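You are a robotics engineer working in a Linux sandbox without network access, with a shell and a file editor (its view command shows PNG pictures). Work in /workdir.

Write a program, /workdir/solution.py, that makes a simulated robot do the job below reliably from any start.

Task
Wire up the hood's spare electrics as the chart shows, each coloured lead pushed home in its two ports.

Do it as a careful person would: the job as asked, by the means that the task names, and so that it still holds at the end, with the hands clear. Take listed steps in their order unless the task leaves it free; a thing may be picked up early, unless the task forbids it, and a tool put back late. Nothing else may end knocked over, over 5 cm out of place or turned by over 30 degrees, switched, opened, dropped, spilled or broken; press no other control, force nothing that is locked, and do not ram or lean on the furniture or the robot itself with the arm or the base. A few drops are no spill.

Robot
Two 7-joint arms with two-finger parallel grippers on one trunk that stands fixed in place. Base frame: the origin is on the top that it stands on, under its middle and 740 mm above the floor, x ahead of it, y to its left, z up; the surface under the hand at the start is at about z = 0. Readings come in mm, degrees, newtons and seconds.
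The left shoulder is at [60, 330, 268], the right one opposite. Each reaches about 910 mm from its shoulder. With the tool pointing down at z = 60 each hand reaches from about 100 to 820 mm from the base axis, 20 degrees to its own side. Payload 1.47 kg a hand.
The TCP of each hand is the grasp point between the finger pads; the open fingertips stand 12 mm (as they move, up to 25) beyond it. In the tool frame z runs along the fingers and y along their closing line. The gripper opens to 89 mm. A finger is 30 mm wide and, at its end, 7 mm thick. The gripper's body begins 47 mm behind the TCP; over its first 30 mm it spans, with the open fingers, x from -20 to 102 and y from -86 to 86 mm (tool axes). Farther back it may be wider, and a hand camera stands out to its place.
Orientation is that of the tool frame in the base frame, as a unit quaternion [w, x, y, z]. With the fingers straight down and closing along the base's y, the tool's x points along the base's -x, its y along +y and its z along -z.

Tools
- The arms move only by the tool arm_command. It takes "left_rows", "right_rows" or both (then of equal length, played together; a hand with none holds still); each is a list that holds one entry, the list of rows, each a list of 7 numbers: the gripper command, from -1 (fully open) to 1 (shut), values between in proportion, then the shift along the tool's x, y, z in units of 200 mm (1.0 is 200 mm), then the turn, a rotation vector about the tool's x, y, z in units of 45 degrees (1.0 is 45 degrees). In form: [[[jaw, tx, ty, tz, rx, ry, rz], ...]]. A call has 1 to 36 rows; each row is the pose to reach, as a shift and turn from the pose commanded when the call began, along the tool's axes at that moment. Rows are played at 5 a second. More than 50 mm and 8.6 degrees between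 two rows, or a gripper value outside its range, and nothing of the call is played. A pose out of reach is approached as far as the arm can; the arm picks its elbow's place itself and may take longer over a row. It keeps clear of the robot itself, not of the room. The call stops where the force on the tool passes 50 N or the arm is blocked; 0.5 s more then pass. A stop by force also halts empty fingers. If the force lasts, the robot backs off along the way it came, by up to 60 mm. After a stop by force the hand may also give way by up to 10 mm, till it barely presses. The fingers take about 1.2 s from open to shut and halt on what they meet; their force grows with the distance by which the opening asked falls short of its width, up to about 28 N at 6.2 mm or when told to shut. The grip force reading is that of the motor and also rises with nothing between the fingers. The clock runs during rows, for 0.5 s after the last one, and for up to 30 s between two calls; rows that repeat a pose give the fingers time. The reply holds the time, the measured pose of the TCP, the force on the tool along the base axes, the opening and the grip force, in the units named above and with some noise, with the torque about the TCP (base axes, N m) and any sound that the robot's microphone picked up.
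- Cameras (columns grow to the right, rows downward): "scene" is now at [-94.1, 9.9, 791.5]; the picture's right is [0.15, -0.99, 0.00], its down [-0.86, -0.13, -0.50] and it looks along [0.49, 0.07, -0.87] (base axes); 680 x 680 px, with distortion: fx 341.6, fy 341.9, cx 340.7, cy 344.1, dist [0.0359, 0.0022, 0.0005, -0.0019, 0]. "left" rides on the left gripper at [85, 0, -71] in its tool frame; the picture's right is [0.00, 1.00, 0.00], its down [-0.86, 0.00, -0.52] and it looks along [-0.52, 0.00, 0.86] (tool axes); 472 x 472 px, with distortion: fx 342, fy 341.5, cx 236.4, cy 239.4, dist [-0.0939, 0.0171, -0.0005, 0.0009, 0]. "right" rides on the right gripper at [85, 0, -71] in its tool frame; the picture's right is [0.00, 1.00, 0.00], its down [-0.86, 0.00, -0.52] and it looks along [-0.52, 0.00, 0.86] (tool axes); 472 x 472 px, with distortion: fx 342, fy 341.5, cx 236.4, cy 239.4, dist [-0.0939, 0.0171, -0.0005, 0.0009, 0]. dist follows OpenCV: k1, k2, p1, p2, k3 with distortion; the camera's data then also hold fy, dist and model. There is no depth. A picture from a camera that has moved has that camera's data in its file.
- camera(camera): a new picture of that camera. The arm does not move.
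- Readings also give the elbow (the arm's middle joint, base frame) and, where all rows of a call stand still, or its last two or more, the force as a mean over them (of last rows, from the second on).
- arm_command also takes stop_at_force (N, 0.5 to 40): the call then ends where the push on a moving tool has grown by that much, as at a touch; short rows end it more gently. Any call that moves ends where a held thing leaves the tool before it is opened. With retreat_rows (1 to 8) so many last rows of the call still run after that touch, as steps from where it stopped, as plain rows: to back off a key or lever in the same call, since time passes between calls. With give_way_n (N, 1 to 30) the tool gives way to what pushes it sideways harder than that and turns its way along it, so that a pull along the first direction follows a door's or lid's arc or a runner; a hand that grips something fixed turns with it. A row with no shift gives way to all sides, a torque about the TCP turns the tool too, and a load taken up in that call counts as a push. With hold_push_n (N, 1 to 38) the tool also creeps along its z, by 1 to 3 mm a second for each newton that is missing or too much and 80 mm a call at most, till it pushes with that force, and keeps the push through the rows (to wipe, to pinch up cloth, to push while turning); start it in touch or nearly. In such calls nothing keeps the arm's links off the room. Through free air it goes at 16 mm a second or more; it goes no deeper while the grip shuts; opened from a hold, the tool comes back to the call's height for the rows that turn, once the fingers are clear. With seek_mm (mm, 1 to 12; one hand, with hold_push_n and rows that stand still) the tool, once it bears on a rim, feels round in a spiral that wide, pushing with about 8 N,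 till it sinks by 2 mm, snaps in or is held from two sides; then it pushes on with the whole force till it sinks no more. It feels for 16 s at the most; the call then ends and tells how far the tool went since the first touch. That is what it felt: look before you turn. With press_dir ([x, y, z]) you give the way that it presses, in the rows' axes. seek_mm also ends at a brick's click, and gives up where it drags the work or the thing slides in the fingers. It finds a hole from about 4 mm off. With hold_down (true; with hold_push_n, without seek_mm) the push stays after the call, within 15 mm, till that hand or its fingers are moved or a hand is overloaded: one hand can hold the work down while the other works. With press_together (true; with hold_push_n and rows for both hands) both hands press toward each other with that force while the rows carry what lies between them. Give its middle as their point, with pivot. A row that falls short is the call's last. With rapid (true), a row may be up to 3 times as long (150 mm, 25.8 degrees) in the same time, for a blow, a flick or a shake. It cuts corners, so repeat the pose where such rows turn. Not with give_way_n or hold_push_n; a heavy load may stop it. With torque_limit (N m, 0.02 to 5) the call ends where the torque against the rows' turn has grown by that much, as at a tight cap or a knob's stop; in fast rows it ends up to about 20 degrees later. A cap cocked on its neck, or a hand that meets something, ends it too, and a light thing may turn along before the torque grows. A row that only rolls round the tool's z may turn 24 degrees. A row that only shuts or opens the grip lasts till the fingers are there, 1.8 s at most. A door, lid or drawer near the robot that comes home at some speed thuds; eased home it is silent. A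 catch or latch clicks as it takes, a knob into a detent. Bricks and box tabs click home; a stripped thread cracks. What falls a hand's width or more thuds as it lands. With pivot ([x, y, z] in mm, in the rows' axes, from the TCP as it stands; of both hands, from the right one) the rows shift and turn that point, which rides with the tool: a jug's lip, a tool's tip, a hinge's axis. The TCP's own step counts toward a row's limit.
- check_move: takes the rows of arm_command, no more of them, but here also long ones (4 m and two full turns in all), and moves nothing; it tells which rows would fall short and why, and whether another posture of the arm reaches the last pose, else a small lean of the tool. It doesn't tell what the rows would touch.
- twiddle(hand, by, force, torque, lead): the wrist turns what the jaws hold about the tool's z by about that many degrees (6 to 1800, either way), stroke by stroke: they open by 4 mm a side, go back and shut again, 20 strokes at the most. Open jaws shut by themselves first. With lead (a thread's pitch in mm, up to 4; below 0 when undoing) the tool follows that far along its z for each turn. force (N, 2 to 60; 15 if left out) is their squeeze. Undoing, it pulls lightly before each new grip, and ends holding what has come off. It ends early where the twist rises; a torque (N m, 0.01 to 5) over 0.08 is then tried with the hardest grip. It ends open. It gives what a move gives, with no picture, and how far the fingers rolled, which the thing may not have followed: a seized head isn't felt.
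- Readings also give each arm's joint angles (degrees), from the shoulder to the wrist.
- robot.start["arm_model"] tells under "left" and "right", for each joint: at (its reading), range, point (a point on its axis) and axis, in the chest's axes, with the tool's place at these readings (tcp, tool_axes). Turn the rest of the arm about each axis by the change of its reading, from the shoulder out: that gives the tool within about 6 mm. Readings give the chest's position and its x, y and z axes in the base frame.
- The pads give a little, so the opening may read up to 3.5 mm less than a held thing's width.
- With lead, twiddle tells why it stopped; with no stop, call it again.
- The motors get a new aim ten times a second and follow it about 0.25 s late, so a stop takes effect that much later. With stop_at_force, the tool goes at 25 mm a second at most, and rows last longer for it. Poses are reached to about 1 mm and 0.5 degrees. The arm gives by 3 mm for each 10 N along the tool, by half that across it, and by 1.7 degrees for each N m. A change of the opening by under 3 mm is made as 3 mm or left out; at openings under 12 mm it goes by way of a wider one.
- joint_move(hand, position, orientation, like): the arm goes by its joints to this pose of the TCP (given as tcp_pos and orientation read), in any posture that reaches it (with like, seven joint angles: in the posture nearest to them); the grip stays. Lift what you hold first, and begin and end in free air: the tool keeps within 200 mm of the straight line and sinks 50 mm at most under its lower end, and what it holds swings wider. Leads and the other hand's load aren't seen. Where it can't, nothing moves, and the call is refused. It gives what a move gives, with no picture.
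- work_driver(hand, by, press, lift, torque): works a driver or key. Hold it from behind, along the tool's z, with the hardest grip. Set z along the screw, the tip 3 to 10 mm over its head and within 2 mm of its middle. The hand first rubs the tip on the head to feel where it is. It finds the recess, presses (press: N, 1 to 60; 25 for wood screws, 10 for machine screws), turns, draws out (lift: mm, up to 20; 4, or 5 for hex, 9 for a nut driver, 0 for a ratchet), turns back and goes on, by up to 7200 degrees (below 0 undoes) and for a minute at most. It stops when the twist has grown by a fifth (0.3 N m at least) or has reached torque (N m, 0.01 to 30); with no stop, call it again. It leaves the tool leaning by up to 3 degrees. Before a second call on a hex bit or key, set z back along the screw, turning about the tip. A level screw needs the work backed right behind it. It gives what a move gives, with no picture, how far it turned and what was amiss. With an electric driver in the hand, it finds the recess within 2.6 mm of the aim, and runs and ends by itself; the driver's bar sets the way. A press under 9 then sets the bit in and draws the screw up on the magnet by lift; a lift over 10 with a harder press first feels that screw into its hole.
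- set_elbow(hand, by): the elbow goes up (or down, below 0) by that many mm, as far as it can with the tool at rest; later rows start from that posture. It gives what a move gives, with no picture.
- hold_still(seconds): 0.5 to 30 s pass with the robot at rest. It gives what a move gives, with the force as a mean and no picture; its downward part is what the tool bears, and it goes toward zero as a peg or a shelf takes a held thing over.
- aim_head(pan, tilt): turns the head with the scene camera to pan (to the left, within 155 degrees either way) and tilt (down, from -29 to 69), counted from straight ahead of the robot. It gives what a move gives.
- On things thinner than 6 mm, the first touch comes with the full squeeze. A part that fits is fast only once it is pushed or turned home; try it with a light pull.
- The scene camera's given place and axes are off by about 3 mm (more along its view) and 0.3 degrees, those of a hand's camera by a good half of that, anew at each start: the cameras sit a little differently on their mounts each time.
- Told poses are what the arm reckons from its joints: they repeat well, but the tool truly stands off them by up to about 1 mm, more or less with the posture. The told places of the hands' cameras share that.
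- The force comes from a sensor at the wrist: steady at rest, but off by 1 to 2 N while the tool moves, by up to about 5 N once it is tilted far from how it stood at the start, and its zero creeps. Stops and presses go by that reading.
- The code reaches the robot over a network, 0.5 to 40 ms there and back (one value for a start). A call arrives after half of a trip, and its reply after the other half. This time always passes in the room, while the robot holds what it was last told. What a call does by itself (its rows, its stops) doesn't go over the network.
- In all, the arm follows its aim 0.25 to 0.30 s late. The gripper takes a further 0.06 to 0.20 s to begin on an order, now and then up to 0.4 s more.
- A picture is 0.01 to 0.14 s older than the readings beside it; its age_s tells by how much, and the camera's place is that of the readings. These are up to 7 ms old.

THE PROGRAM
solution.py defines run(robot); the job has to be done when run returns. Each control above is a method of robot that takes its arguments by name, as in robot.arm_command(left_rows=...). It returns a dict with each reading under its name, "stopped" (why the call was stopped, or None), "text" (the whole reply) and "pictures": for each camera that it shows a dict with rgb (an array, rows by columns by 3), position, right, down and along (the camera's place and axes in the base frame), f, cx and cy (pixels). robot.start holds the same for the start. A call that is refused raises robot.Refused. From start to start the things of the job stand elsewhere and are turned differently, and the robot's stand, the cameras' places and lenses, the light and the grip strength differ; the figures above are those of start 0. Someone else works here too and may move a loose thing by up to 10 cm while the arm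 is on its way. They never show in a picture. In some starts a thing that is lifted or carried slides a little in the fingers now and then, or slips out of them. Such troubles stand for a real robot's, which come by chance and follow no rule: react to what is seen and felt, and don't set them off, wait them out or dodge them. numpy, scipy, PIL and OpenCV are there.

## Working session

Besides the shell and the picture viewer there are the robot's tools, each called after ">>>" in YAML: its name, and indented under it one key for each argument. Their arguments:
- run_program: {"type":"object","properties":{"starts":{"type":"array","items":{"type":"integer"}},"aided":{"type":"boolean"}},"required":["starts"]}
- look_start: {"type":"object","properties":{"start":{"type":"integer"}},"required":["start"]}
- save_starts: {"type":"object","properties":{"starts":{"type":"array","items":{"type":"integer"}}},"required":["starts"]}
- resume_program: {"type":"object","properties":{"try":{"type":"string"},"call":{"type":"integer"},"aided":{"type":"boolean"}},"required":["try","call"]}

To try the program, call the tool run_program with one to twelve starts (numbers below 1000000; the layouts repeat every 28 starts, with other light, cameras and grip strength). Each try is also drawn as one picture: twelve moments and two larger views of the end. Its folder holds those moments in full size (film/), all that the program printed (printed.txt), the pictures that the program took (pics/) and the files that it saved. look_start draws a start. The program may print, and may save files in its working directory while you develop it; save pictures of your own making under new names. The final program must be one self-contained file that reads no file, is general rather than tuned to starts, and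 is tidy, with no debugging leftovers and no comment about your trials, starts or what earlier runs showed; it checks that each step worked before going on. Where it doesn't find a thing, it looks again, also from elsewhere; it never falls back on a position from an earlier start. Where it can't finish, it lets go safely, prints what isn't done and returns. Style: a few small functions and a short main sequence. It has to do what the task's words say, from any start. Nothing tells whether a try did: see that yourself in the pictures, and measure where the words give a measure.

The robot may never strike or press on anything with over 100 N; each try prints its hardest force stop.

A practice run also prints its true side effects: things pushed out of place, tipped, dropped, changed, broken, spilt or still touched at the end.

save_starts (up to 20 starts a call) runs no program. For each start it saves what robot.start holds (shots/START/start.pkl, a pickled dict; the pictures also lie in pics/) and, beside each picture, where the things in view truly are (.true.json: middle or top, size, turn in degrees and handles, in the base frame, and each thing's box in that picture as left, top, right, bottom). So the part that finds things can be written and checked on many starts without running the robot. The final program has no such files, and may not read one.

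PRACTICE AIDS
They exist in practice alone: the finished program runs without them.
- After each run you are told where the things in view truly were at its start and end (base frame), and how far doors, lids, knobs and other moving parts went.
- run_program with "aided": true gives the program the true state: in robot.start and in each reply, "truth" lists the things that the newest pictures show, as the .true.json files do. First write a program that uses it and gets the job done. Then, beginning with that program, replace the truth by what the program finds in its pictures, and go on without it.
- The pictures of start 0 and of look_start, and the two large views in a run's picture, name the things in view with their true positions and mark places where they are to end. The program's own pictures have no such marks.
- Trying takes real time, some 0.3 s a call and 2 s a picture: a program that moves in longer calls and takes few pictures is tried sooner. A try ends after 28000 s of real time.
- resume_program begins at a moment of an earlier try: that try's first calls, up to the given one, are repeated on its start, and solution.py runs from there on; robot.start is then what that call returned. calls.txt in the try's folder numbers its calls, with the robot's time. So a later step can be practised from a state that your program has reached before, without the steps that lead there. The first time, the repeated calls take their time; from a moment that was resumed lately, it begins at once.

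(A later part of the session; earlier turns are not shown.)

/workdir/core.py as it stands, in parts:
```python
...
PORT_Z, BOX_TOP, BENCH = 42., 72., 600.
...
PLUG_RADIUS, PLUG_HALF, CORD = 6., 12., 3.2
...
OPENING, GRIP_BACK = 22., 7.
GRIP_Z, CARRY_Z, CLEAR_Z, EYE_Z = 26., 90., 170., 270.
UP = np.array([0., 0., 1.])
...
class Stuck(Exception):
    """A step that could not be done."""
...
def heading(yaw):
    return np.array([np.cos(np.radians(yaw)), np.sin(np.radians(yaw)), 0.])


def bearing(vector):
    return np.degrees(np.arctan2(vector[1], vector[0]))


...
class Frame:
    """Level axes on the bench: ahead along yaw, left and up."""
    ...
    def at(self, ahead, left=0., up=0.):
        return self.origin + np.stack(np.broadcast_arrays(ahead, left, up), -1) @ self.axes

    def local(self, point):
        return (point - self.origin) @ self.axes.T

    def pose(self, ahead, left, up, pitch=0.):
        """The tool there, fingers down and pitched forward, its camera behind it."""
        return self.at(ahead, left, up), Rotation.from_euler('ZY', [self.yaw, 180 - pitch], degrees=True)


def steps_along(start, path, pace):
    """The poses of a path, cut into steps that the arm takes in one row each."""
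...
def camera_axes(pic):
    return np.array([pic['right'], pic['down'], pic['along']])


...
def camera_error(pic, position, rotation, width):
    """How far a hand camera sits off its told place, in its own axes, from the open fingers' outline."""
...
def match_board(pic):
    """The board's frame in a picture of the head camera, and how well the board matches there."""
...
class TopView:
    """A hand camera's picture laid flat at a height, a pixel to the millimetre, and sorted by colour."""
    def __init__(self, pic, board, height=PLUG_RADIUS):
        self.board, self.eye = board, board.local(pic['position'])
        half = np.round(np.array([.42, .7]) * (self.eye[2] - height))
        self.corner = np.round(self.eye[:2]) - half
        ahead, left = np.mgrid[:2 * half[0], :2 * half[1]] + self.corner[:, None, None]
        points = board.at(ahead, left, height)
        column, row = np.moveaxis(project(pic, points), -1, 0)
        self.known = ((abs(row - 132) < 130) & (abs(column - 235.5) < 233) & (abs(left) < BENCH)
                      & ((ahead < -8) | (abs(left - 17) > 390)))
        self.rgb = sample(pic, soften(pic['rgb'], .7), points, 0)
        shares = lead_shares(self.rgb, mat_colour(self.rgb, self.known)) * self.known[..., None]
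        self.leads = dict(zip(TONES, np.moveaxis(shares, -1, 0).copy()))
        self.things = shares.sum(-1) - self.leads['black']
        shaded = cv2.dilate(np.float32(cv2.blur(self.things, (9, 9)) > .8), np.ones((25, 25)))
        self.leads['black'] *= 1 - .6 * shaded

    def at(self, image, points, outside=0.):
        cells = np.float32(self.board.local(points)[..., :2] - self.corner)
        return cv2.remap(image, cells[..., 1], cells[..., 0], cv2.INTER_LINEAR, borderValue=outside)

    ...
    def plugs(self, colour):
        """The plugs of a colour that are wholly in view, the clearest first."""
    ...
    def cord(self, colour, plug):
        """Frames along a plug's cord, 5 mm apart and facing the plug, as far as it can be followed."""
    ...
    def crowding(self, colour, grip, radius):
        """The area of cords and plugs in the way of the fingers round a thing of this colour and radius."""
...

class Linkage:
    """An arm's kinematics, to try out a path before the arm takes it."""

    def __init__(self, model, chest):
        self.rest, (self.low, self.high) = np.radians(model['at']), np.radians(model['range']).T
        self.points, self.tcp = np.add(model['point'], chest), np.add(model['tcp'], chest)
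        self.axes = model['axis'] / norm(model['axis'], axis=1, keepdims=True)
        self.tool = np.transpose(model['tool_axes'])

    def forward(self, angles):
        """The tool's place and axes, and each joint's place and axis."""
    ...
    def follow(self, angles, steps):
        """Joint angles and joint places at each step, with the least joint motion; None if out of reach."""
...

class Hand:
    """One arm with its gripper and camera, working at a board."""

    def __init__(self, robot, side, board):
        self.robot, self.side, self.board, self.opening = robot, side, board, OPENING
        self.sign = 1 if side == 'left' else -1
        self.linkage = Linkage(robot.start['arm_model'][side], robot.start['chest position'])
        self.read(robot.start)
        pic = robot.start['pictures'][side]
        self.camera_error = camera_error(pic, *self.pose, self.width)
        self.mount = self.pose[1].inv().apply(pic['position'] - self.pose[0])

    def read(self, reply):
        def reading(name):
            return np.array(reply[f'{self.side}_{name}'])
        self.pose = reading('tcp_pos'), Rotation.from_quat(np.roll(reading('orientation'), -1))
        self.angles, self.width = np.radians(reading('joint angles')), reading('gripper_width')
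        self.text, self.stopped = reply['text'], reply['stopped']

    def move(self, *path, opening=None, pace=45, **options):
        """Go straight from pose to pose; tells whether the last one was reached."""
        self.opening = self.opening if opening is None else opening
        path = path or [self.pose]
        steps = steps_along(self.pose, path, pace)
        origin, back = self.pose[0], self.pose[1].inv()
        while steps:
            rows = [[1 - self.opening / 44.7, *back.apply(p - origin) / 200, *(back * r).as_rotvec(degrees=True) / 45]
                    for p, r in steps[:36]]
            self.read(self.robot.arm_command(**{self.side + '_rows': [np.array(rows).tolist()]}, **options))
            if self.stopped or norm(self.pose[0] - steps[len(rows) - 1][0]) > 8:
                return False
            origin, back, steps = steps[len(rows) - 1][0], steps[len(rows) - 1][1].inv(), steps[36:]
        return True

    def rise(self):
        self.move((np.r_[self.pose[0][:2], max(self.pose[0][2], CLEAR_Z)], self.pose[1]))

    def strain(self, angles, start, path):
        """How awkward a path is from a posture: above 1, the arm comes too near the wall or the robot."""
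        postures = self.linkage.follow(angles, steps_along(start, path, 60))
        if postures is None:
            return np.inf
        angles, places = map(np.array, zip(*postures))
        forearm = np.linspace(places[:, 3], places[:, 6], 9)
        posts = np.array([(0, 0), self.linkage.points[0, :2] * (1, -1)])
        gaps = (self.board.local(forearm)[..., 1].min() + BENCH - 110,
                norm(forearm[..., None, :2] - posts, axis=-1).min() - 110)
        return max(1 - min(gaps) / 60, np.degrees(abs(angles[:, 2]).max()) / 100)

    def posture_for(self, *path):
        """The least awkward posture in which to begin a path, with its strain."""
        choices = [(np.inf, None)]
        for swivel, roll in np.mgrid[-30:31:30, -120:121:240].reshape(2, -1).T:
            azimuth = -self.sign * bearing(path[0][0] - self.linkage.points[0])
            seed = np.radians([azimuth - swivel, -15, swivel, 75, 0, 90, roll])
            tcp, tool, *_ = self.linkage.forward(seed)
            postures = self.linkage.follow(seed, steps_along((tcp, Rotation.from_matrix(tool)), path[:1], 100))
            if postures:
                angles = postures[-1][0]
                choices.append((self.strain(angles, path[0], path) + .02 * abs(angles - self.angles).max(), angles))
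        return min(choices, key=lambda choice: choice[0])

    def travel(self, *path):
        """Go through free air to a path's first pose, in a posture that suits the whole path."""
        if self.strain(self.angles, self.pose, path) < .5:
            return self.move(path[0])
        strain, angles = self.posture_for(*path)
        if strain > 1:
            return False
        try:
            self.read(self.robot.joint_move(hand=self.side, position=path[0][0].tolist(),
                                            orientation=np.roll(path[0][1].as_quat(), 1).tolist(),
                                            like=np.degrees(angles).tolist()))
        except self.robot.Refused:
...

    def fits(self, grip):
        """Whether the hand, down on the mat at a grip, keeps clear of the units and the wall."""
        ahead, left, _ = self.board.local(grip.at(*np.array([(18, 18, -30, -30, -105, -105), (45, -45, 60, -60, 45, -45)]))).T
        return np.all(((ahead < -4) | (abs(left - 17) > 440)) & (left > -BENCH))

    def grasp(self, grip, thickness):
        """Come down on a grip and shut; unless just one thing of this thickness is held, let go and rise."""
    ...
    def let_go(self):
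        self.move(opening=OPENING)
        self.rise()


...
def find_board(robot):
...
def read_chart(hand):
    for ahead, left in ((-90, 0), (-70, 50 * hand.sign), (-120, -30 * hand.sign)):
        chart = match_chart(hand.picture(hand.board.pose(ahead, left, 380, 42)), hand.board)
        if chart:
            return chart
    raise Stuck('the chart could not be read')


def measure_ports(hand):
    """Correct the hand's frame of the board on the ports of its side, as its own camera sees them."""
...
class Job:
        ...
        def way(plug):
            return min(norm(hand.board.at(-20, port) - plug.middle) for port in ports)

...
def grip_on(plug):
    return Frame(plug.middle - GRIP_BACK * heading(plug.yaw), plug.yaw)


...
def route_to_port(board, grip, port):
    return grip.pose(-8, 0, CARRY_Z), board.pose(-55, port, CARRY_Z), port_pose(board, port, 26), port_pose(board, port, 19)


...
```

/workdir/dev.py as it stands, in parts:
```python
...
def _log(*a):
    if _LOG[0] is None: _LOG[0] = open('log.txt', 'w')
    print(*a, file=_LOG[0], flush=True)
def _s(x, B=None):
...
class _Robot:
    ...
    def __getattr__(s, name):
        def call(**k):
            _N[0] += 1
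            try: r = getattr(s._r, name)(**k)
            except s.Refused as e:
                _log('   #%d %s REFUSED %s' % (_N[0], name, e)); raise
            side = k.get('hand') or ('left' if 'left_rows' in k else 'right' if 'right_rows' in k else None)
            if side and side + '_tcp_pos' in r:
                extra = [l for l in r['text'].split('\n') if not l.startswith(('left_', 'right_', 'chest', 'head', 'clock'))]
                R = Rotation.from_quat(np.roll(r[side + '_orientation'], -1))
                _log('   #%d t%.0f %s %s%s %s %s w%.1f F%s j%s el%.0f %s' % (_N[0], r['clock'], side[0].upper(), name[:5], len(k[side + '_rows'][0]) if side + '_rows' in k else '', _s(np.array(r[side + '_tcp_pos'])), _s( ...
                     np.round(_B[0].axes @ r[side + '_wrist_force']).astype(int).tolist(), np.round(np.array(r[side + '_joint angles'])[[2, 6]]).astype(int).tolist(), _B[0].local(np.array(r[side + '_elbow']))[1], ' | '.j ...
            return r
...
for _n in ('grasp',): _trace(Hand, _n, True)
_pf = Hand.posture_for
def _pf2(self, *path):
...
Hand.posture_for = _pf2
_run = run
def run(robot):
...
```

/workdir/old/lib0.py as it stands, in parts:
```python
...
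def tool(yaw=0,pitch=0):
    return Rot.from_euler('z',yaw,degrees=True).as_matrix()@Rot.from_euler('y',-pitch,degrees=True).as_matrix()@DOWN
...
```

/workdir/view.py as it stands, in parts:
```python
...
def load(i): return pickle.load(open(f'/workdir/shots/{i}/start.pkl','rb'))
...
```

```bash
cd /workdir && cat > t1.py <<'E'
from core import *
from view import *
np.set_printoptions(precision=0,suppress=True,linewidth=150)
class R: pass
r=R(); r.start=load(0); B=find_board(r); h=Hand(r,'left',B)
for x in (450,300):
  for roll,sg in ((120,1),(-120,-1)):
    seed=np.radians([0,-15,0,75,0,90,roll]); tcp,tool,*_=h.linkage.forward(seed)
    y0=bearing(-tool[:,0]); print('seed',tcp,y0,tool[:,2]*100)
    q=seed; p=(tcp,Rotation.from_matrix(tool))
    for yaw in range(-60,61,15):
        g=Frame((x,330),sg*yaw).pose(0,0,60)
        f=h.linkage.follow(q,steps_along(p,[g],60))
        if not f: print(sg*yaw,'fail'); break
        q,P=f[-1]; p=g; print(sg*yaw,np.degrees(q),P[3],P[5])
E
python t1.py
```

```text
seed [482. 330. 627.] -63.45030019795199 [ 50.  -0. -87.]
-60 [ -0.   3.   0. 145.   0.  32. 120.] [128. 330. 558.] [374. 330. 307.]
-45 [  1.   3.  -1. 145.   0.  32. 135.] [128. 330. 558.] [374. 330. 307.]
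-30 [  1.   3.  -1. 145.   0.  32. 150.] [128. 330. 558.] [374. 330. 307.]
-15 [  2.   3.  -2. 145.   0.  32. 165.] [128. 330. 558.] [374. 330. 307.]
0 [ 62.   7. -61. 145.  11.  32. 172.] [128. 299. 556.] [374. 319. 307.]
15 [ 81.  20. -79. 144.  33.  37. 170.] [128. 230. 540.] [381. 299. 307.]
30 [ 86.  37. -84. 141.  53.  49. 172.] [126. 152. 498.] [390. 283. 307.]
45 [ 87.  69. -91. 139.  75.  76. 175.] [129.  60. 373.] [401. 271. 307.]
60 fail
seed [482. 330. 627.] 63.42150434195332 [ 50.  -0. -87.]
60 [  -0.    3.    0.  145.    0.   32. -120.] [128. 330. 558.] [374. 330. 307.]
45 [  -1.    3.    1.  145.   -0.   32. -135.] [128. 330. 558.] [374. 330. 307.]
30 [  -1.    3.    1.  145.   -0.   32. -150.] [128. 330. 558.] [374. 330. 307.]
15 [  -2.    3.    2.  145.   -0.   32. -165.] [128. 331. 558.] [374. 330. 307.]
0 [ -62.    7.   61.  145.  -11.   32. -172.] [128. 361. 556.] [374. 341. 307.]
-15 [ -81.   20.   79.  144.  -33.   37. -170.] [128. 431. 540.] [381. 362. 307.]
-30 [ -86.   37.   84.  141.  -53.   49. -172.] [126. 508. 497.] [391. 377. 307.]
-45 [ -87.   69.   91.  139.  -75.   76. -175.] [129. 600. 372.] [401. 389. 307.]
-60 fail
seed [482. 330. 627.] -63.45030019795199 [ 50.  -0. -87.]
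-60 [  0. -27.   0. 174.   0.  33. 120.] [-26. 330. 553.] [224. 330. 307.]
-45 [ -2. -27.   3. 174.   3.  33. 133.] [-26. 324. 553.] [224. 328. 307.]
-30 [ -5. -27.   7. 174.   5.  33. 146.] [-26. 317. 553.] [224. 325. 307.]
-15 [ -7. -27.  10. 174.   8.  33. 160.] [-26. 310. 552.] [224. 323. 307.]
0 [-10. -27.  13. 174.  11.  33. 173.] [-26. 303. 552.] [225. 320. 307.]
15 [-30. -32.  39. 173.  33.  37. 173.] [-27. 243. 539.] [230. 301. 307.]
30 [-48. -44.  61. 170.  54.  49. 173.] [-30. 163. 498.] [239. 285. 307.]
45 [-63. -77.  77. 167.  75.  80. 174.] [-22.  55. 346.] [252. 271. 307.]
60 fail
seed [482. 330. 627.] 63.42150434195332 [ 50.  -0. -87.]
60 [   0.  -27.    0.  174.    0.   33. -120.] [-26. 330. 553.] [224. 330. 307.]
45 [   2.  -27.   -3.  174.   -3.   33. -133.] [-26. 337. 553.] [224. 332. 307.]
30 [   5.  -27.   -6.  174.   -5.   33. -146.] [-26. 343. 553.] [224. 335. 307.]
15 [   7.  -27.  -10.  174.   -8.   33. -160.] [-26. 350. 552.] [224. 337. 307.]
0 [  10.  -27.  -13.  174.  -11.   33. -173.] [-26. 357. 552.] [225. 340. 307.]
-15 [  30.  -32.  -39.  173.  -33.   37. -173.] [-27. 418. 539.] [230. 359. 307.]
-30 [  48.  -44.  -61.  170.  -54.   49. -173.] [-29. 497. 498.] [239. 375. 307.]
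-45 [  63.  -77.  -77.  167.  -75.   80. -174.] [-22. 605. 347.] [252. 389. 307.]
-60 fail
```

```bash
cd /workdir && cat > t1.py <<'E'
from core import *
from view import *
np.set_printoptions(precision=0,suppress=True,linewidth=170)
class R: pass
r=R(); r.start=load(0); B=find_board(r); h=Hand(r,'right',B)
for j5 in (170,-170):
    seed=np.radians([0,15,0,110,j5,-55,0]); tcp,tool,*_=h.linkage.forward(seed)
    y0=bearing(-tool[:,0]); print('seed',tcp,y0,tool[:,2]*100)
    q=seed; p=(tcp,Rotation.from_matrix(tool))
    for a,v,z,yaw,pitch in ((-110,-340,170,0,0),(-110,-450,26,0,0),(-110,-450,26,60,0),(-110,-450,26,-60,0),(-19,-15,62,0,0),(-19,-325,62,0,0),(-250,-340,26,0,0),(-250,-100,26,0,0),(-40,-450,180,0,-15),(-40,-15,180,0,-15),(-75,-45,125,0,25),(-75,-255,125,0,25),(-90,0,380,0,42),(-110,-340,170,0,0),(-110,-340,170,170,0)):
        g=Frame(B.at(a,v),yaw).pose(0,0,z,pitch)
        f=h.linkage.follow(q,steps_along(p,[g],60))
        if not f: print(a,v,z,yaw,pitch,'fail'); continue
        q,P=f[-1]; p=g; print((a,v,z,yaw,pitch),np.degrees(q),'elbow',P[3],'wrist',P[5])
E
python t1.py
```

```text
seed [ 438. -372.  161.] 5.715059400334613 [  1. -14. -99.]
(-110, -340, 170, 0, 0) [-92.   4.  95. 127. 175. -53.   6.] elbow [ 112. -348.  561.] wrist [ 431. -320.  417.]
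(-110, -450, 26, 0, 0) [-57.  25.  47. 132. 147. -35.  15.] elbow [ 178. -442.  517.] wrist [ 429. -419.  273.]
(-110, -450, 26, 60, 0) [-69.  32.  62. 134. 132. -40. -31.] elbow [ 167. -478.  503.] wrist [ 422. -401.  273.]
(-110, -450, 26, -60, 0) [-44.  22.  30. 130. 160. -32.  62.] elbow [ 186. -416.  524.] wrist [ 431. -436.  273.]
(-19, -15, 62, 0, 0) [ 17.  54.  44.  79. 141. -63.  67.] elbow [ 298. -220.  410.] wrist [473.  67. 309.]
(-19, -325, 62, 0, 0) [-34.  34.  49. 115. 145. -47.  35.] elbow [ 240. -403.  493.] wrist [ 508. -270.  309.]
(-250, -340, 26, 0, 0) [-109.   11.  120.  164.  156.  -23.   34.] elbow [  94. -371.  561.] wrist [ 277. -287.  273.]
(-250, -100, 26, 0, 0) [ 14.  22.  53. 139. 146. -32.  95.] elbow [ 185. -255.  528.] wrist [206. -14. 273.]
(-40, -450, 180, 0, -15) [-53.  40.  59.  95. 148. -81.  15.] elbow [ 221. -468.  477.] wrist [ 560. -419.  399.]
(-40, -15, 180, 0, -15) [ 17.  59.  55.  55. 148. -91.  59.] elbow [ 303. -210.  393.] wrist [524.  62. 408.]
(-75, -45, 125, 0, 25) [ 22.  21.  43. 120. 125. -46. 102.] elbow [ 178. -243.  527.] wrist [269.  41. 342.]
(-75, -255, 125, 0, 25) [ -3.  -8.  28. 143. 163. -22.  40.] elbow [  65. -305.  565.] wrist [ 337. -194.  373.]
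(-90, 0, 380, 0, 42) [ 10.  20.  75.  94. 118. -82.  94.] elbow [ 161. -261.  540.] wrist [203.  87. 560.]
(-110, -340, 170, 0, 0) [-75.  51. 106. 134. 129. -74.  59.] elbow [ 166. -526.  465.] wrist [ 394. -263.  417.]
(-110, -340, 170, 170, 0) [-65.  77. 112. 137. 115. -95. -94.] elbow [ 221. -565.  354.] wrist [ 374. -255.  417.]
seed [ 438. -287.  161.] -5.71789751476124 [  1.  14. -99.]
(-110, -340, 170, 0, 0) [  92.    4.  -95.  127. -175.  -53.   -6.] elbow [ 112. -311.  561.] wrist [ 431. -337.  417.]
(-110, -450, 26, 0, 0) [  19.   26.  -49.  132. -145.  -35.  -58.] elbow [ 224. -316.  516.] wrist [ 396. -503.  273.]
(-110, -450, 26, 60, 0) [   6.   22.  -33.  131. -158.  -33. -104.] elbow [ 213. -343.  523.] wrist [ 410. -491.  273.]
(-110, -450, 26, -60, 0) [  30.   34.  -64.  135. -130.  -41.  -12.] elbow [ 240. -281.  500.] wrist [ 379. -511.  273.]
(-19, -15, 62, 0, 0) [  67.   56.  -50.   79. -136.  -65.   11.] elbow [ 200. -105.  403.] wrist [518.  11. 309.]
(-19, -325, 62, 0, 0) [  41.   35.  -53.  115. -142.  -49.  -33.] elbow [ 234. -233.  490.] wrist [ 509. -354.  309.]
(-250, -340, 26, 0, 0) [ 110.   10. -120.  164. -157.  -23.  -32.] elbow [  94. -291.  561.] wrist [ 279. -370.  273.]
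(-250, -100, 26, 0, 0) [ 116.   34.  -73.  142. -125.  -41.   -2.] elbow [  29. -148.  502.] wrist [289. -92. 273.]
(-40, -450, 180, 0, -15) [  28.   44.  -68.   95. -148.  -81.  -46.] elbow [ 276. -269.  464.] wrist [ 540. -493.  405.]
(-40, -15, 180, 0, -15) [  55.   56.  -45.   56. -139.  -94.   18.] elbow [ 241. -134.  401.] wrist [556.  21. 400.]
(-75, -45, 125, 0, 25) [ 107.   32.  -68.  115. -161.  -35.   33.] elbow [  58. -153.  507.] wrist [341.   8. 376.]
(-75, -255, 125, 0, 25) [ 146.   13. -130.  143. -173.  -22.   11.] elbow [  55. -277.  561.] wrist [ 352. -228.  380.]
(-90, 0, 380, 0, 42) [ 127.   40. -100.   88. -163.  -62.   35.] elbow [  -7. -155.  500.] wrist [254.  55. 605.]
(-110, -340, 170, 0, 0) [  93.    5.  -97.  128. -174.  -53.   -7.] elbow [ 111. -307.  560.] wrist [ 430. -338.  417.]
-110 -340 170 170 0 fail
```

```bash
cd /workdir && python - <<'E'
import re
s=open('core.py').read()
a=s.index('class Linkage:'); b=s.index('class Hand:')
open('old/linkage.py','w').write(s[a:b])
s=s[:a]+s[b:]
a=s.index('class Hand:'); b=s.index('    def fits(self, grip):')
s=s[:a]+'''class Hand:
    """One arm with its gripper and camera, working at a board."""

    def __init__(self, robot, side, board):
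        self.robot, self.side, self.board, self.opening = robot, side, board, OPENING
        self.sign = 1 if side == 'left' else -1
        self.shoulder = np.array(robot.start['arm_model'][side]['point'][0])
        self.read(robot.start)
        self.camera_error = camera_error(robot.start['pictures'][side], *self.pose, self.width)

    def read(self, reply):
        position, orientation = (reply[f'{self.side}_{name}'] for name in ('tcp_pos', 'orientation'))
        self.pose = np.array(position), Rotation.from_quat(np.roll(orientation, -1))
        self.width, self.text, self.stopped = reply[self.side + '_gripper_width'], reply['text'], reply['stopped']

    def rows(self, start, steps):
        origin, back = start[0], start[1].inv()
        rows = [[1 - self.opening / 44.7, *back.apply(p - origin) / 200, *(back * r).as_rotvec(degrees=True) / 45]
                for p, r in steps]
        return {self.side + '_rows': [np.array(rows).tolist()]}

    def move(self, *path, opening=None, pace=45, **options):
        """Go straight from pose to pose; tells whether the last one was reached."""
        self.opening = self.opening if opening is None else opening
        start, steps = self.pose, steps_along(self.pose, path or [self.pose], pace)
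        while steps:
            call, steps = steps[:36], steps[36:]
            self.read(self.robot.arm_command(**self.rows(start, call), **options))
            start = call[-1]
            if self.stopped or norm(self.pose[0] - start[0]) > 8:
                return False
        return True

    def reaches(self, *path):
        return 'fall short' not in self.robot.check_move(**self.rows(self.pose, path))['text']

    def rise(self):
        self.move((np.r_[self.pose[0][:2], max(self.pose[0][2], CLEAR_Z)], self.pose[1]))

    def travel(self, pose):
        """Go through free air to a pose, elbow up and wrist folded over, so that the hand can turn far either way."""
        inward = -self.sign * bearing(pose[0] - self.shoulder)
        try:
            self.read(self.robot.joint_move(hand=self.side, position=pose[0].tolist(),
                                            orientation=np.roll(pose[1].as_quat(), 1).tolist(),
                                            like=[inward + 20, 25, -20, 120, -170, -50, 0]))
        except self.robot.Refused:
            return False
        return not self.stopped

    def park(self):
        self.rise()
        self.travel(self.board.pose(-180, 420 * self.sign, 300))

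    def picture(self, pose):
        if not self.travel(pose):
            raise Stuck('a viewpoint is out of reach')
        pic = dict(self.robot.camera(camera=self.side)['pictures'][self.side])
        pic['position'] = pic['position'] + self.camera_error @ camera_axes(pic)
        return pic

    def look_down(self, ahead, left, up=CLEAR_Z, height=PLUG_RADIUS):
        """The view from above of a place before the board."""
        return TopView(self.picture(self.board.pose(ahead + 80 - up / 3, left, up)), self.board, height)

'''+s[b:]
s=s.replace('''        half = np.round(np.array([.42, .7]) * (self.eye[2] - height))
        self.corner = np.round(self.eye[:2]) - half
        ahead, left = np.mgrid[:2 * half[0], :2 * half[1]] + self.corner[:, None, None]
''','''        depth = self.eye[2] - height
        self.corner = self.eye[:2] - np.array([.1, .8]) * depth
        ahead, left = np.mgrid[:.82 * depth, :1.6 * depth] + self.corner[:, None, None]
''').replace("GRIP_Z, CARRY_Z, CLEAR_Z, EYE_Z = 26., 90., 170., 270.","GRIP_Z, CARRY_Z, CLEAR_Z = 26., 90., 170.")
open('core.py','w').write(s)
s=open('dev.py').read()
a=s.index('_pf = Hand'); b=s.index('_run = run')
s=s[:a]+s[b:]
s=s.replace("np.array(r[side + '_joint angles'])[[2, 6]]","np.array(r[side + '_joint angles'])[[1, 2, 4, 5, 6]]")
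s=s.replace("            if side and side","            if name == 'check_move' and 'fall short' in r['text']: _log('   check', r['text'][:200])\n            if side and side")
open('dev.py','w').write(s)
E
cat > exp.py <<'E'

def _run(robot):
    B = find_board(robot)
    L, R = hands = [Hand(robot, s, B) for s in ('left', 'right')]
    for h in hands:
        h.move(opening=OPENING); h.park()
    for h in hands:
        _log('chart', read_chart(h) is not None)
        measure_ports(h); b = h.board
        for v in (110, 370): view = h.look_down(-130, h.sign * v, 300)
        for a, v in ((-50, 30), (-200, 30), (-50, 450), (-250, 400)):
            view = h.look_down(a, h.sign * v); o = ''
            h.travel(b.pose(a, h.sign * v, CLEAR_Z))
            for yaw in (-170, -130, -90, -45, 0, 45, 90, 130, 170):
                g = Frame(b.at(a, h.sign * v), b.yaw + h.sign * yaw)
                o += ' %d' % h.reaches(g.pose(0, 0, CLEAR_Z), g.pose(0, 0, GRIP_Z), *route_to_port(b, g, h.sign * (15 if v > 100 else 325)))
            _log('reach', a, v, o)
        if h is L: h.park()
    h = R; b = h.board
    for colour, port, dv, dz in (('white', -45, 4, 0), ('yellow', -135, -2, -4)):
        view = h.look_down(-130, -150, 300); p = view.plugs(colour)[0]
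        view = h.look_down(*b.local(p.middle)[:2]); p = min(view.plugs(colour), key=lambda q: norm(q.middle - p.middle)); g = grip_on(p)
        _log(_s(p), view.crowding(colour, g, 6))
        h.move(g.pose(0, 0, CLEAR_Z))
        if h.grasp(g, 12):
            h.move(*route_to_port(b, g, port), pace=25)
            h.move(b.pose(-38, port + dv, 62 + dz))
            h.move(b.pose(-14, port + dv, 62 + dz), pace=1.5, stop_at_force=8)
            if 'snap' not in h.text: h.move(hold_push_n=22, seek_mm=6, press_dir=[-1, 0, 0])
            h.let_go()
    view = h.look_down(-130, -300, 300); p = view.plugs('black')[0]
    view = h.look_down(*b.local(p.middle - 40 * heading(p.yaw))[:2]); p = min(view.plugs('black'), key=lambda q: norm(q.middle - p.middle))
    g = view.cord('black', p)[4]; h.move(g.pose(0, 0, CLEAR_Z))
    if h.grasp(g, CORD):
        h.move(g.pose(-25, 0, 38), g.pose(-80, 0, 46), g.pose(-80, 0, 32), pace=5, stop_at_force=6); h.let_go()
    view = h.look_down(*b.local(p.middle - 60 * heading(p.yaw))[:2]); _log(_s(view.plugs('black')))
    h.look_down(-40, -90, CLEAR_Z, PORT_Z)
E
cat core.py dev.py exp.py > solution.py; python -c "import solution"; cat > lay.py <<'E'
from core import *
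from view import *
for i in range(28):
    b,s=match_board(load(i)['pictures']['scene']); print(i,b.origin[:2].round(),end='; ')
E
python lay.py
```

```text
0 [462.  12.]; 1 [420. -36.]; 2 [466. -84.]; 3 [462. -88.]; 4 [ 469. -138.]; 5 [468. -40.]; 6 [461.  61.]; 7 [467. -89.]; 8 [390. -11.]; 9 [465. -89.]; 10 [469. -90.]; 11 [471.  11.]; 12 [470. -95.]; 13 [476. -91.]; 14 [466. -89.]; 15 [476. -87.]; 16 [469. -92.]; 17 [465. -90.]; 18 [ 465. -191.]; 19 [ 470. -138.]; 20 [ 463. -142.]; 21 [464. -36.]; 22 [472.  14.]; 23 [ 470. -133.]; 24 [466.  10.]; 25 [416.   5.]; 26 [462.   9.]; 27 [472. -82.]; 
```

>>> run_program:
  starts: [6,18]

```text
start 6: the program ran to its end; ended at 68 s after 113 calls; force stops 0; side effects: none; picture: runs/009_start6/film.png
truly, at the start (base frame, mm): green lead middle [217.0, 410.0, 3.0]; green plug middle [330.0, 417.0, 6.0], turned 85.0 degrees; green plug middle [326.0, 382.0, 6.0], turned 83.0 degrees; purple lead middle [308.0, 374.0, 2.0]; purple plug middle [414.0, 414.0, 6.0], turned 101.0 degrees; purple plug middle [421.0, 379.0, 6.0], turned 101.0 degrees; brown lead middle [233.0, 270.0, 2.0]; brown plug middle [344.0, 295.0, 6.0], turned 94.0 degrees; brown plug middle [346.0, 259.0, 6.0], turned 94.0 degrees; pink lead middle [256.0, 209.0, 2.0]; pink plug middle [368.0, 215.0, 6.0], turned 84.0 degrees; pink plug middle [365.0, 179.0, 6.0], turned 84.0 degrees; blue lead middle [254.0, 130.0, 2.0]; blue plug middle [366.0, 116.0, 6.0], turned 74.0 degrees; blue plug middle [356.0, 81.0, 6.0], turned 74.0 degrees; red lead middle [311.0, 1.0, 2.0]
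truly, at the end (base frame, mm): green lead middle [217.0, 410.0, 3.0]; green plug middle [330.0, 417.0, 6.0], turned 85.0 degrees; green plug middle [326.0, 382.0, 6.0], turned 83.0 degrees; purple lead middle [308.0, 374.0, 2.0]; purple plug middle [414.0, 414.0, 6.0], turned 101.0 degrees; purple plug middle [421.0, 379.0, 6.0], turned 101.0 degrees; brown lead middle [233.0, 270.0, 2.0]; brown plug middle [344.0, 295.0, 6.0], turned 94.0 degrees; brown plug middle [346.0, 259.0, 6.0], turned 94.0 degrees; pink lead middle [256.0, 209.0, 2.0]; pink plug middle [368.0, 215.0, 6.0], turned 84.0 degrees; pink plug middle [365.0, 179.0, 6.0], turned 84.0 degrees; blue lead middle [254.0, 130.0, 2.0]; blue plug middle [366.0, 116.0, 6.0], turned 74.0 degrees; blue plug middle [356.0, 81.0, 6.0], turned 74.0 degrees; red lead middle [311.0, 1.0, 2.0]
Traceback (most recent call last):
  File "solution.py", line 665, in run
    try: _run(_Robot(robot))
         ~~~~^^^^^^^^^^^^^^^
  File "solution.py", line 680, in _run
    view = h.look_down(a, h.sign * v); o = ''
  File "solution.py", line 383, in look_down
    return TopView(self.picture(self.board.pose(ahead + 80 - up / 3, left, up)), self.board, height)
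                   ~~~~~~~~~~~~^^^^^^^^^^^^^^^^^^^^^^^^^^^^^^^^^^^^^^^^^^^^^^^^
  File "solution.py", line 376, in picture
    raise Stuck('a viewpoint is out of reach')
<run_path>.Stuck: a viewpoint is out of reach

start 18: the program ran to its end; ended at 150 s after 167 calls; force stops 0; side effects: none; picture: runs/009_start18/film.png
truly, at the start (base frame, mm): green lead middle [286.0, 227.0, 2.0]; green plug middle [397.0, 203.0, 6.0], turned 69.0 degrees; green plug middle [384.0, 170.0, 6.0], turned 69.0 degrees; purple lead middle [296.0, 134.0, 2.0]; purple plug middle [408.0, 122.0, 6.0], turned 75.0 degrees; purple plug middle [399.0, 87.0, 6.0], turned 75.0 degrees; brown lead middle [207.0, 32.0, 2.0]; brown plug middle [321.0, 33.0, 6.0], turned 81.0 degrees; brown plug middle [315.0, -2.0, 6.0], turned 81.0 degrees; pink lead middle [281.0, -42.0, 2.0]; pink plug middle [394.0, -36.0, 6.0], turned 84.0 degrees; pink plug middle [390.0, -72.0, 6.0], turned 84.0 degrees; blue lead middle [261.0, -148.0, 2.0]; blue plug middle [372.0, -131.0, 6.0], turned 90.0 degrees; blue plug middle [372.0, -167.0, 6.0], turned 90.0 degrees; red lead middle [274.0, -223.0, 2.0]
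truly, at the end (base frame, mm): green lead middle [286.0, 227.0, 2.0]; green plug middle [397.0, 203.0, 6.0], turned 69.0 degrees; green plug middle [384.0, 170.0, 6.0], turned 69.0 degrees; purple lead middle [296.0, 134.0, 2.0]; purple plug middle [408.0, 122.0, 6.0], turned 75.0 degrees; purple plug middle [399.0, 87.0, 6.0], turned 75.0 degrees; brown lead middle [207.0, 32.0, 2.0]; brown plug middle [321.0, 33.0, 6.0], turned 81.0 degrees; brown plug middle [315.0, -2.0, 6.0], turned 81.0 degrees; pink lead middle [281.0, -42.0, 2.0]; pink plug middle [394.0, -36.0, 6.0], turned 84.0 degrees; pink plug middle [390.0, -72.0, 6.0], turned 84.0 degrees; blue lead middle [261.0, -148.0, 2.0]; blue plug middle [372.0, -131.0, 6.0], turned 90.0 degrees; blue plug middle [372.0, -167.0, 6.0], turned 90.0 degrees; red lead middle [274.0, -223.0, 2.0]
```

```bash
cd /workdir && cut -c1-260 runs/009_start6/log.txt | head -32; echo; cut -c1-400 runs/009_start18/log.txt | grep -v '^   check' | awk 'NR<9 || NR>22'; grep -m3 check runs/009_start18/log.txt; ls runs/009_start18; head -5 runs/009_start18/calls.txt | cut -c1-200
```

```text
board [461.1  60.9   0. ] 0.14
   #1 t2 L arm_c1 [-90.6, 217.7, 360.1] y-0 w21.7 F[0, 0, 0] j[-42, -35, -23, 94, -145] el433 left joints allow a turn about the tool's z of: [90.0, -360.0]
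   #2 t3 L arm_c1 [-90.6, 217.6, 360.1] y-0 w21.7 F[0, 0, 0] j[-42, -35, -23, 94, -145] el433 left joints allow a turn about the tool's z of: [90.0, -360.0]
   #3 t7 L joint [-179.9, 420.1, 299.6] y0 w21.7 F[0, 0, 0] j[-12, 21, -175, -74, -41] el247 
   #4 t9 R arm_c1 [-76.4, -131.7, 360.7] y-0 w21.7 F[0, 0, 0] j[-12, 0, 0, 84, -142] el-395 right joints allow a turn about the tool's z of: [320.0, -30.0]
   #5 t10 R arm_c1 [-76.4, -131.7, 360.7] y-0 w21.7 F[0, 0, 0] j[-12, 0, 0, 84, -142] el-395 right joints allow a turn about the tool's z of: [320.0, -30.0]
   #6 t14 R joint [-180.2, -420.0, 299.5] y0 w21.7 F[0, 0, 0] j[-21, 15, -175, -75, -16] el-350 
   #7 t16 L joint [-89.9, -0.2, 380.5] y0 w21.7 F[0, 0, 0] j[-48, 58, -148, -61, 13] el94 
< read_chart left = {'green': [np.float64(300.0), np.float64(45.0)], 'purple': [np.float64(235.0), np.float64(15.0)], 'brown': [np.float64(360.0), np.float64(105.0)], 'pink': [np.float64(205.0), np.float64(75.0)], 'blue': [np.float64(330.0), np.float64(135.0)]
chart True
   #9 t20 L joint [-74.8, 69.7, 125.1] y-0 w21.7 F[0, 0, 0] j[54, -103, -111, -48, -28] el42 
   #11 t24 L joint [-74.6, 290.4, 125.2] y-0 w21.7 F[0, 0, 0] j[-12, 3, -168, -21, -20] el266 
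ports [464.   60.3   0. ] -0.23 1.0
   #13 t26 L joint [-149.8, 110.4, 300.4] y0 w21.7 F[0, 0, 0] j[-6, 34, -176, -75, 27] el240 
   #15 t28 L joint [-150.5, 370.1, 300.1] y0 w21.7 F[0, 0, 0] j[-11, 24, -176, -74, -28] el247 
   #17 t31 L joint [-26.5, 29.7, 170.1] y-0 w21.7 F[0, 0, 0] j[33, -42, -156, -66, 12] el117 
   #19 t32 L joint [-50.5, 29.8, 170.0] y-0 w21.7 F[0, 0, 0] j[29, -43, -158, -64, 15] el124 
reach -50 30  1 1 1 1 1 1 1 1 1
   #29 t34 L joint [-177.4, 30.4, 169.9] y0 w21.7 F[1, 0, 0] j[8, -47, -173, -54, 38] el192 
   #31 t35 L joint [-199.8, 29.9, 169.8] y0 w21.7 F[0, 0, 0] j[5, -54, -175, -54, 43] el205 
reach -200 30  1 1 1 1 1 1 1 1 1
   #41 t38 L joint [-27.1, 449.9, 170.1] y0 w21.7 F[0, 1, 0] j[28, -47, -157, -63, -46] el283 
   #43 t39 L joint [-50.3, 450.0, 169.8] y0 w21.7 F[0, 0, 0] j[24, -48, -160, -61, -46] el282 
   check left hand would fall short: row 1, 2, 3, 4 (row 1: joint 5, 7 at its end (1 is at the shoulder); short by 2.0 mm and 26.0 degrees; another posture of the arm reaches the last pose)
reach -50 450  0 1 1 1 1 1 1 1 1
   #53 t41 L joint [-226.8, 400.2, 169.8] y0 w21.7 F[0, 0, 0] j[-16, 25, -172, -53, -48] el227 
   #55 t42 L joint [-249.9, 400.2, 169.8] y0 w21.7 F[0, 0, 0] j[-20, 21, -172, -53, -52] el213 
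   check left hand would fall short: row 1, 2, 3, 4 (row 1: joint 5, 7 at its end (1 is at the shoulder); short by 1.0 mm and 42.0 degrees; another posture of the arm reaches the last pose)
   check left hand would fall short: row 2, 3 (row 2: joint 5, 7 at its end (1 is at the shoulder); short by 108.0 mm and 1.0 degrees; another posture of the arm reaches the last pose)
   check left hand would fall short: row 2 (row 2: joint 5 at its end (1 is at the shoulder); short by 21.0 mm and 0.0 degrees; another posture of the arm reaches the last pose)
   check left hand would fall short: row 2 (row 2: joint 5 at its end (1 is at the shoulder); short by 21.0 mm and 0.0 degrees; another posture of the arm reaches the last pose)
reach -250 400  0 0 1 1 1 0 0 1 1

board [ 465.4 -190.7    0. ] 0.72
   #1 t2 L arm_c1 [-0.7, 179.8, 328.5] y-1 w22.0 F[0, 0, 0] j[10, 9, -2, 82, -139] el464 left joints allow a turn about the tool's z of: [40.0, -310.0]
   #2 t3 L arm_c1 [-0.7, 179.8, 328.5] y-1 w22.0 F[0, 0, 0] j[10, 9, -2, 82, -139] el464 left joints allow a turn about the tool's z of: [40.0, -310.0]
   #3 t8 L joint [-180.4, 420.7, 299.6] y0 w22.0 F[0, 0, 0] j[-17, 16, -175, -75, 19] el514 
   #4 t9 R arm_c1 [-24.3, -294.6, 364.3] y-1 w22.0 F[0, 0, 0] j[-16, 40, 10, 86, 148] el-81 right joints allow a turn about the tool's z of: [70.0, -330.0]
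   #5 t10 R arm_c1 [-24.3, -294.6, 364.3] y-1 w22.0 F[0, 0, 0] j[-16, 40, 10, 86, 148] el-81 right joints allow a turn about the tool's z of: [70.0, -330.0]
   #6 t15 R joint [-179.8, -419.8, 299.5] y-0 w22.0 F[0, 0, 0] j[10, -43, -173, -77, -58] el-190 
   #7 t19 L joint [-90.5, -0.3, 379.8] y-0 w22.0 F[0, 0, 0] j[14, 20, -47, 74, -94] el415 
   #43 t45 L joint [-49.9, 450.2, 169.6] y0 w22.0 F[0, 0, -1] j[12, -28, -173, -56, 4] el477 
reach -50 450  0 0 0 0 0 0 0 0 0
   #53 t47 L joint [-227.3, 399.8, 169.7] y-0 w22.0 F[0, 0, 0] j[-17, 20, -173, -53, 24] el509 
   #55 t48 L joint [-250.2, 400.2, 169.3] y-0 w22.0 F[0, 0, 0] j[-22, 20, -171, -53, 25] el514 
reach -250 400  0 0 0 0 0 0 0 0 0
   #65 t48 L arm_c1 [-250.2, 400.4, 170.3] y-0 w22.0 F[0, 0, 0] j[-22, 20, -171, -54, 25] el514 left joints allow a turn about the tool's z of: [200.0, -210.0]
   #66 t50 L joint [-180.2, 420.1, 299.9] y-0 w22.0 F[0, 0, 0] j[-17, 14, -176, -74, 18] el511 
   #67 t52 R joint [-88.3, -1.9, 379.7] y1 w22.0 F[1, 2, 1] j[-40, 34, -163, -51, 5] el-51 
< read_chart right = {'green': [np.float64(300.0), np.float64(45.0)], 'purple': [np.float64(235.0), np.float64(15.0)], 'brown': [np.float64(360.0), np.float64(105.0)], 'pink': [np.float64(205.0), np.float64(75.0)], 'blue': [np.float64(330.0), np.float64(135.0)], 'red': [np.float64(-105.0), np.float64(-265.0)], 'white': [np.float64(-45.0), np.float64(-205.0)], 'yellow': [np.float64(-135.0), np.floa
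chart True
   #69 t54 R joint [-73.0, -46.8, 124.2] y1 w22.0 F[0, 1, 1] j[-16, 57, -159, -22, -4] el-70 
   #71 t56 R joint [-70.5, -257.0, 125.3] y1 w22.0 F[0, 1, 1] j[-5, -37, -152, -24, -60] el-171 
ports [ 465.4 -188.8    0. ] -0.01 1.0
   #73 t58 R joint [-149.8, -109.9, 300.5] y-0 w22.0 F[0, 0, 0] j[-14, 18, -176, -75, 1] el-119 
   #75 t61 R joint [-149.9, -370.2, 299.8] y0 w22.0 F[0, 0, 0] j[7, -66, -174, -76, -49] el-169 
   #77 t64 R joint [-26.7, -30.8, 170.1] y0 w22.0 F[0, 0, 0] j[19, -26, -170, -59, 7] el-75 
   #79 t66 R joint [-49.4, -29.8, 170.1] y0 w22.0 F[0, 0, 0] j[15, -26, -172, -57, 10] el-82 
reach -50 30  1 1 1 1 1 1 1 1 1
   #89 t67 R joint [-176.7, -29.9, 169.8] y-0 w22.0 F[0, 0, 0] j[-9, 25, -175, -52, 20] el-119 
   #91 t68 R joint [-199.8, -29.8, 169.6] y-0 w22.0 F[0, 0, 0] j[-12, 18, -175, -52, 22] el-127 
reach -200 30  1 1 1 1 1 1 1 1 1
   #101 t71 R joint [-26.3, -449.4, 170.1] y-0 w22.0 F[0, 0, 0] j[39, -30, -160, -70, -53] el-249 
   #103 t73 R joint [-49.8, -449.1, 169.8] y-0 w22.0 F[0, 0, 0] j[35, -31, -161, -67, -55] el-243 
reach -50 450  0 1 1 1 1 1 1 1 1
   #113 t74 R joint [-227.3, -398.8, 170.0] y-0 w22.0 F[0, 0, 0] j[6, -64, -173, -54, -62] el-184 
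   #115 t76 R joint [-250.7, -399.8, 170.1] y-0 w22.0 F[0, 0, 0] j[4, -80, -176, -53, -64] el-181 
reach -250 400  0 0 1 1 1 1 1 1 1
   #125 t79 R joint [-150.6, -149.7, 300.2] y0 w22.0 F[0, 0, 0] j[-15, 18, -175, -74, -9] el-115 
   #127 t81 R joint [-64.9, -100.9, 170.2] y0 w22.0 F[0, 0, 0] j[9, -27, -175, -55, 1] el-114 
Plug(-89,-101 y-1 s0.71) 0.44712996
   #129 t82 R arm_c1 [-96.3, -101.1, 169.8] y-1 w22.0 F[0, 0, 0] j[4, -51, -176, -53, 5] el-119 right joints allow a turn about the tool's z of: [230.0, -170.0]
   #130 t83 R arm_c3 [-96.2, -101.5, 44.2] y-1 w22.0 F[0, 0, 0] j[22, -47, -153, -37, -20] el-65 right joints allow a turn about the tool's z of: [240.0, -170.0]
   #131 t85 R arm_c7 [-96.3, -100.4, 25.8] y-1 w22.0 F[0, 0, 0] j[24, -44, -150, -33, -24] el-66 right joints allow a turn about the tool's z of: [240.0, -170.0]
   #132 t87 R arm_c1 [-96.3, -100.4, 25.8] y-1 w12.0 F[0, 0, 0] j[24, -44, -150, -33, -24] el-66 right joints allow a turn about the tool's z of: [240.0, -170.0]
< grasp right F(-96,-101 y-1) 12 = True
   #133 t89 R arm_c9 [-37.5, -44.6, 61.2] y-0 w12.0 F[0, 0, 0] j[31, -44, -150, -46, -14] el-30 right joints allow a turn about the tool's z of: [220.0, -180.0]
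   #134 t90 R arm_c1 [-37.4, -41.2, 62.6] y-0 w12.0 F[0, 0, 0] j[31, -44, -150, -46, -13] el-28 right joints allow a turn about the tool's z of: [220.0, -180.0]
   #135 t92 R arm_c16 [-32.1, -40.9, 61.5] y-0 w12.0 F[-1, 0, 0] j[32, -44, -150, -46, -13] el-27 right joints allow a turn about the tool's z of: [220.0, -180.0] | stopped in row 9 (right hand): the force on the tool changed by as much as was asked; the commanded pose now lies on the row's line, as far along as the tool got
   #136 t98 R arm_c1 [-17.1, -45.6, 62.3] y0 w12.0 F[-1, 0, 0] j[36, -43, -149, -52, -14] el-25 right joints allow a turn about the tool's z of: [220.0, -180.0] | the right tool went since the first touch: [15.1, -4.6, 0.8] | heard: snap | stopped in row 1 (right hand): it sank and bears again, or is held from two sides; the commanded pose is now the measured one
   #137 t99 R arm_c1 [-17.1, -45.6, 62.3] y0 w21.5 F[0, 0, 0] j[36, -43, -149, -52, -14] el-25 right joints allow a turn about the tool's z of: [220.0, -180.0]
   #138 t100 R arm_c3 [-17.2, -45.7, 170.6] y0 w21.5 F[0, 0, 0] j[28, -49, -157, -65, -8] el-40 right joints allow a turn about the tool's z of: [220.0, -180.0]
   #139 t102 R joint [-150.3, -150.2, 299.9] y0 w21.5 F[0, -1, 0] j[-15, 18, -175, -75, -9] el-115 
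   #141 t105 R joint [-95.8, -211.6, 170.1] y0 w21.5 F[0, 0, 0] j[5, -48, -175, -54, -19] el-141 
Plug(-119,-212 y-9 s0.84) 42.599857
   #143 t106 R arm_c2 [-125.3, -210.1, 170.0] y-9 w21.5 F[0, 0, 0] j[8, -104, -170, -53, -16] el-116 right joints allow a turn about the tool's z of: [250.0, -160.0]
   #144 t108 R arm_c3 [-125.8, -209.9, 43.4] y-10 w21.5 F[0, 0, 0] j[22, -60, -146, -36, -41] el-100 right joints allow a turn about the tool's z of: [250.0, -160.0]
   #145 t109 R arm_c6 [-124.7, -210.4, 26.8] y-9 w21.5 F[0, 0, 0] j[24, -56, -143, -34, -46] el-103 right joints allow a turn about the tool's z of: [260.0, -160.0]
   #146 t111 R arm_c1 [-124.7, -210.4, 26.8] y-9 w12.0 F[1, 0, 0] j[24, -56, -143, -34, -46] el-103 right joints allow a turn about the tool's z of: [260.0, -160.0]
< grasp right F(-125,-210 y-9) 12 = True
   #147 t114 R arm_c11 [-38.3, -135.0, 62.0] y-0 w12.0 F[0, 0, 0] j[32, -54, -144, -46, -34] el-52 right joints allow a turn about the tool's z of: [240.0, -170.0]
   #148 t114 R arm_c1 [-38.0, -137.1, 57.8] y-0 w12.0 F[0, 0, 0] j[33, -53, -143, -46, -35] el-53 right joints allow a turn about the tool's z of: [240.0, -170.0]
   #149 t116 R arm_c17 [-31.6, -136.8, 57.6] y0 w12.0 F[-1, -1, 0] j[34, -53, -143, -47, -35] el-51 right joints allow a turn about the tool's z of: [240.0, -170.0] | stopped in row 9 (right hand): the force on the tool changed by as much as was asked; the commanded pose now lies on the row's line, as far along as the tool got
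   #150 t125 R arm_c1 [-16.3, -135.7, 63.1] y0 w12.0 F[0, 0, -1] j[38, -52, -143, -53, -34] el-48 right joints allow a turn about the tool's z of: [230.0, -170.0] | the right tool went since the first touch: [15.2, 1.0, 5.9] | heard: snap | stopped in row 1 (right hand): it sank and bears again, or is held from two sides; the commanded pose is now the measured one
   #151 t126 R arm_c1 [-16.4, -135.7, 63.1] y0 w21.5 F[0, 0, 0] j[38, -52, -143, -53, -34] el-48 right joints allow a turn about the tool's z of: [230.0, -170.0]
   #152 t128 R arm_c3 [-16.4, -136.0, 170.6] y0 w21.5 F[0, 0, 0] j[30, -60, -152, -65, -26] el-56 right joints allow a turn about the tool's z of: [230.0, -170.0]
   #153 t131 R joint [-150.3, -299.8, 299.5] y0 w21.5 F[0, 0, 0] j[-7, 39, -176, -75, -37] el-138 
   #155 t132 R joint [-179.5, -291.8, 170.3] y0 w21.5 F[0, -1, 0] j[-6, 37, -176, -53, -39] el-144 
   #157 t133 R arm_c1 [-205.6, -293.2, 169.8] y7 w21.5 F[0, 0, 0] j[-11, 32, -173, -52, -54] el-123 right joints allow a turn about the tool's z of: [300.0, -120.0]
   #158 t135 R arm_c3 [-205.7, -292.8, 43.7] y7 w21.5 F[0, 0, 0] j[-16, 112, -152, -32, -78] el-151 right joints allow a turn about the tool's z of: [300.0, -110.0]
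   #159 t136 R arm_c6 [-205.4, -293.0, 26.5] y8 w21.5 F[0, 0, 0] j[-22, 110, -138, -32, -92] el-143 right joints allow a turn about the tool's z of: [300.0, -100.0]
   #160 t138 R arm_c1 [-205.4, -293.0, 26.4] y8 w2.8 F[0, 0, 0] j[-22, 110, -139, -32, -93] el-143 right joints allow a turn about the tool's z of: [300.0, -100.0]
< grasp right F(-205,-293 y8) 3.20 = True
   #161 t142 R arm_c21 [-284.6, -303.2, 31.2] y7 w2.8 F[0, 0, 0] j[-14, 92, -147, -28, -102] el-160 right joints allow a turn about the tool's z of: [320.0, -100.0]
   #162 t144 R arm_c1 [-284.5, -303.2, 31.3] y7 w21.5 F[0, 0, 0] j[-14, 92, -147, -28, -102] el-160 right joints allow a turn about the tool's z of: [320.0, -100.0]
   #163 t145 R arm_c4 [-284.8, -303.6, 170.1] y7 w21.5 F[0, 0, 0] j[-34, 47, -152, -59, -101] el-47 right joints allow a turn about the tool's z of: [30.0, -100.0]
   #164 t147 R joint [-197.8, -295.3, 170.7] y-0 w21.5 F[0, 0, 0] j[-9, 33, -174, -52, -44] el-131 
(Plug(-235,-257 y7 s0.70) Plug(-241,-297 y6 s0.70))
   #166 t150 R joint [-16.4, -90.0, 169.7] y0 w21.5 F[0, 0, 0] j[19, -28, -170, -58, -2] el-93 
real 350 s
   check left hand would fall short: row 1, 2, 3, 4 (row 1: joint 7 at its end (1 is at the shoulder); short by 0.0 mm and 83.0 degrees; another posture of the arm reaches the last pose)
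   check left hand would fall short: row 1, 2, 3, 4 (row 1: joint 7 at its end (1 is at the shoulder); short by 1.0 mm and 44.0 degrees; another posture of the arm reaches the last pose)
   check left hand would fall short: row 1, 2, 3 (row 1: joint 7 at its end (1 is at the shoulder); short by 0.0 mm and 4.0 degrees; another posture of the arm reaches the last pose)
calls.txt
film
film.png
log.txt
pics
printed.txt
solution.py
view001.pkl
view002.pkl
view003.pkl
view004.pkl
view005.pkl
view006.pkl
view007.pkl
view008.pkl
view009.pkl
view010.pkl
view011.pkl
view012.pkl
view013.pkl
view014.pkl
view015.pkl
view016.pkl
view017.pkl
view018.pkl
view019.pkl
view020.pkl
1 2.5 s arm_command
2 3.2 s arm_command
3 7.5 s joint_move
4 9.2 s arm_command
5 9.9 s arm_command
```

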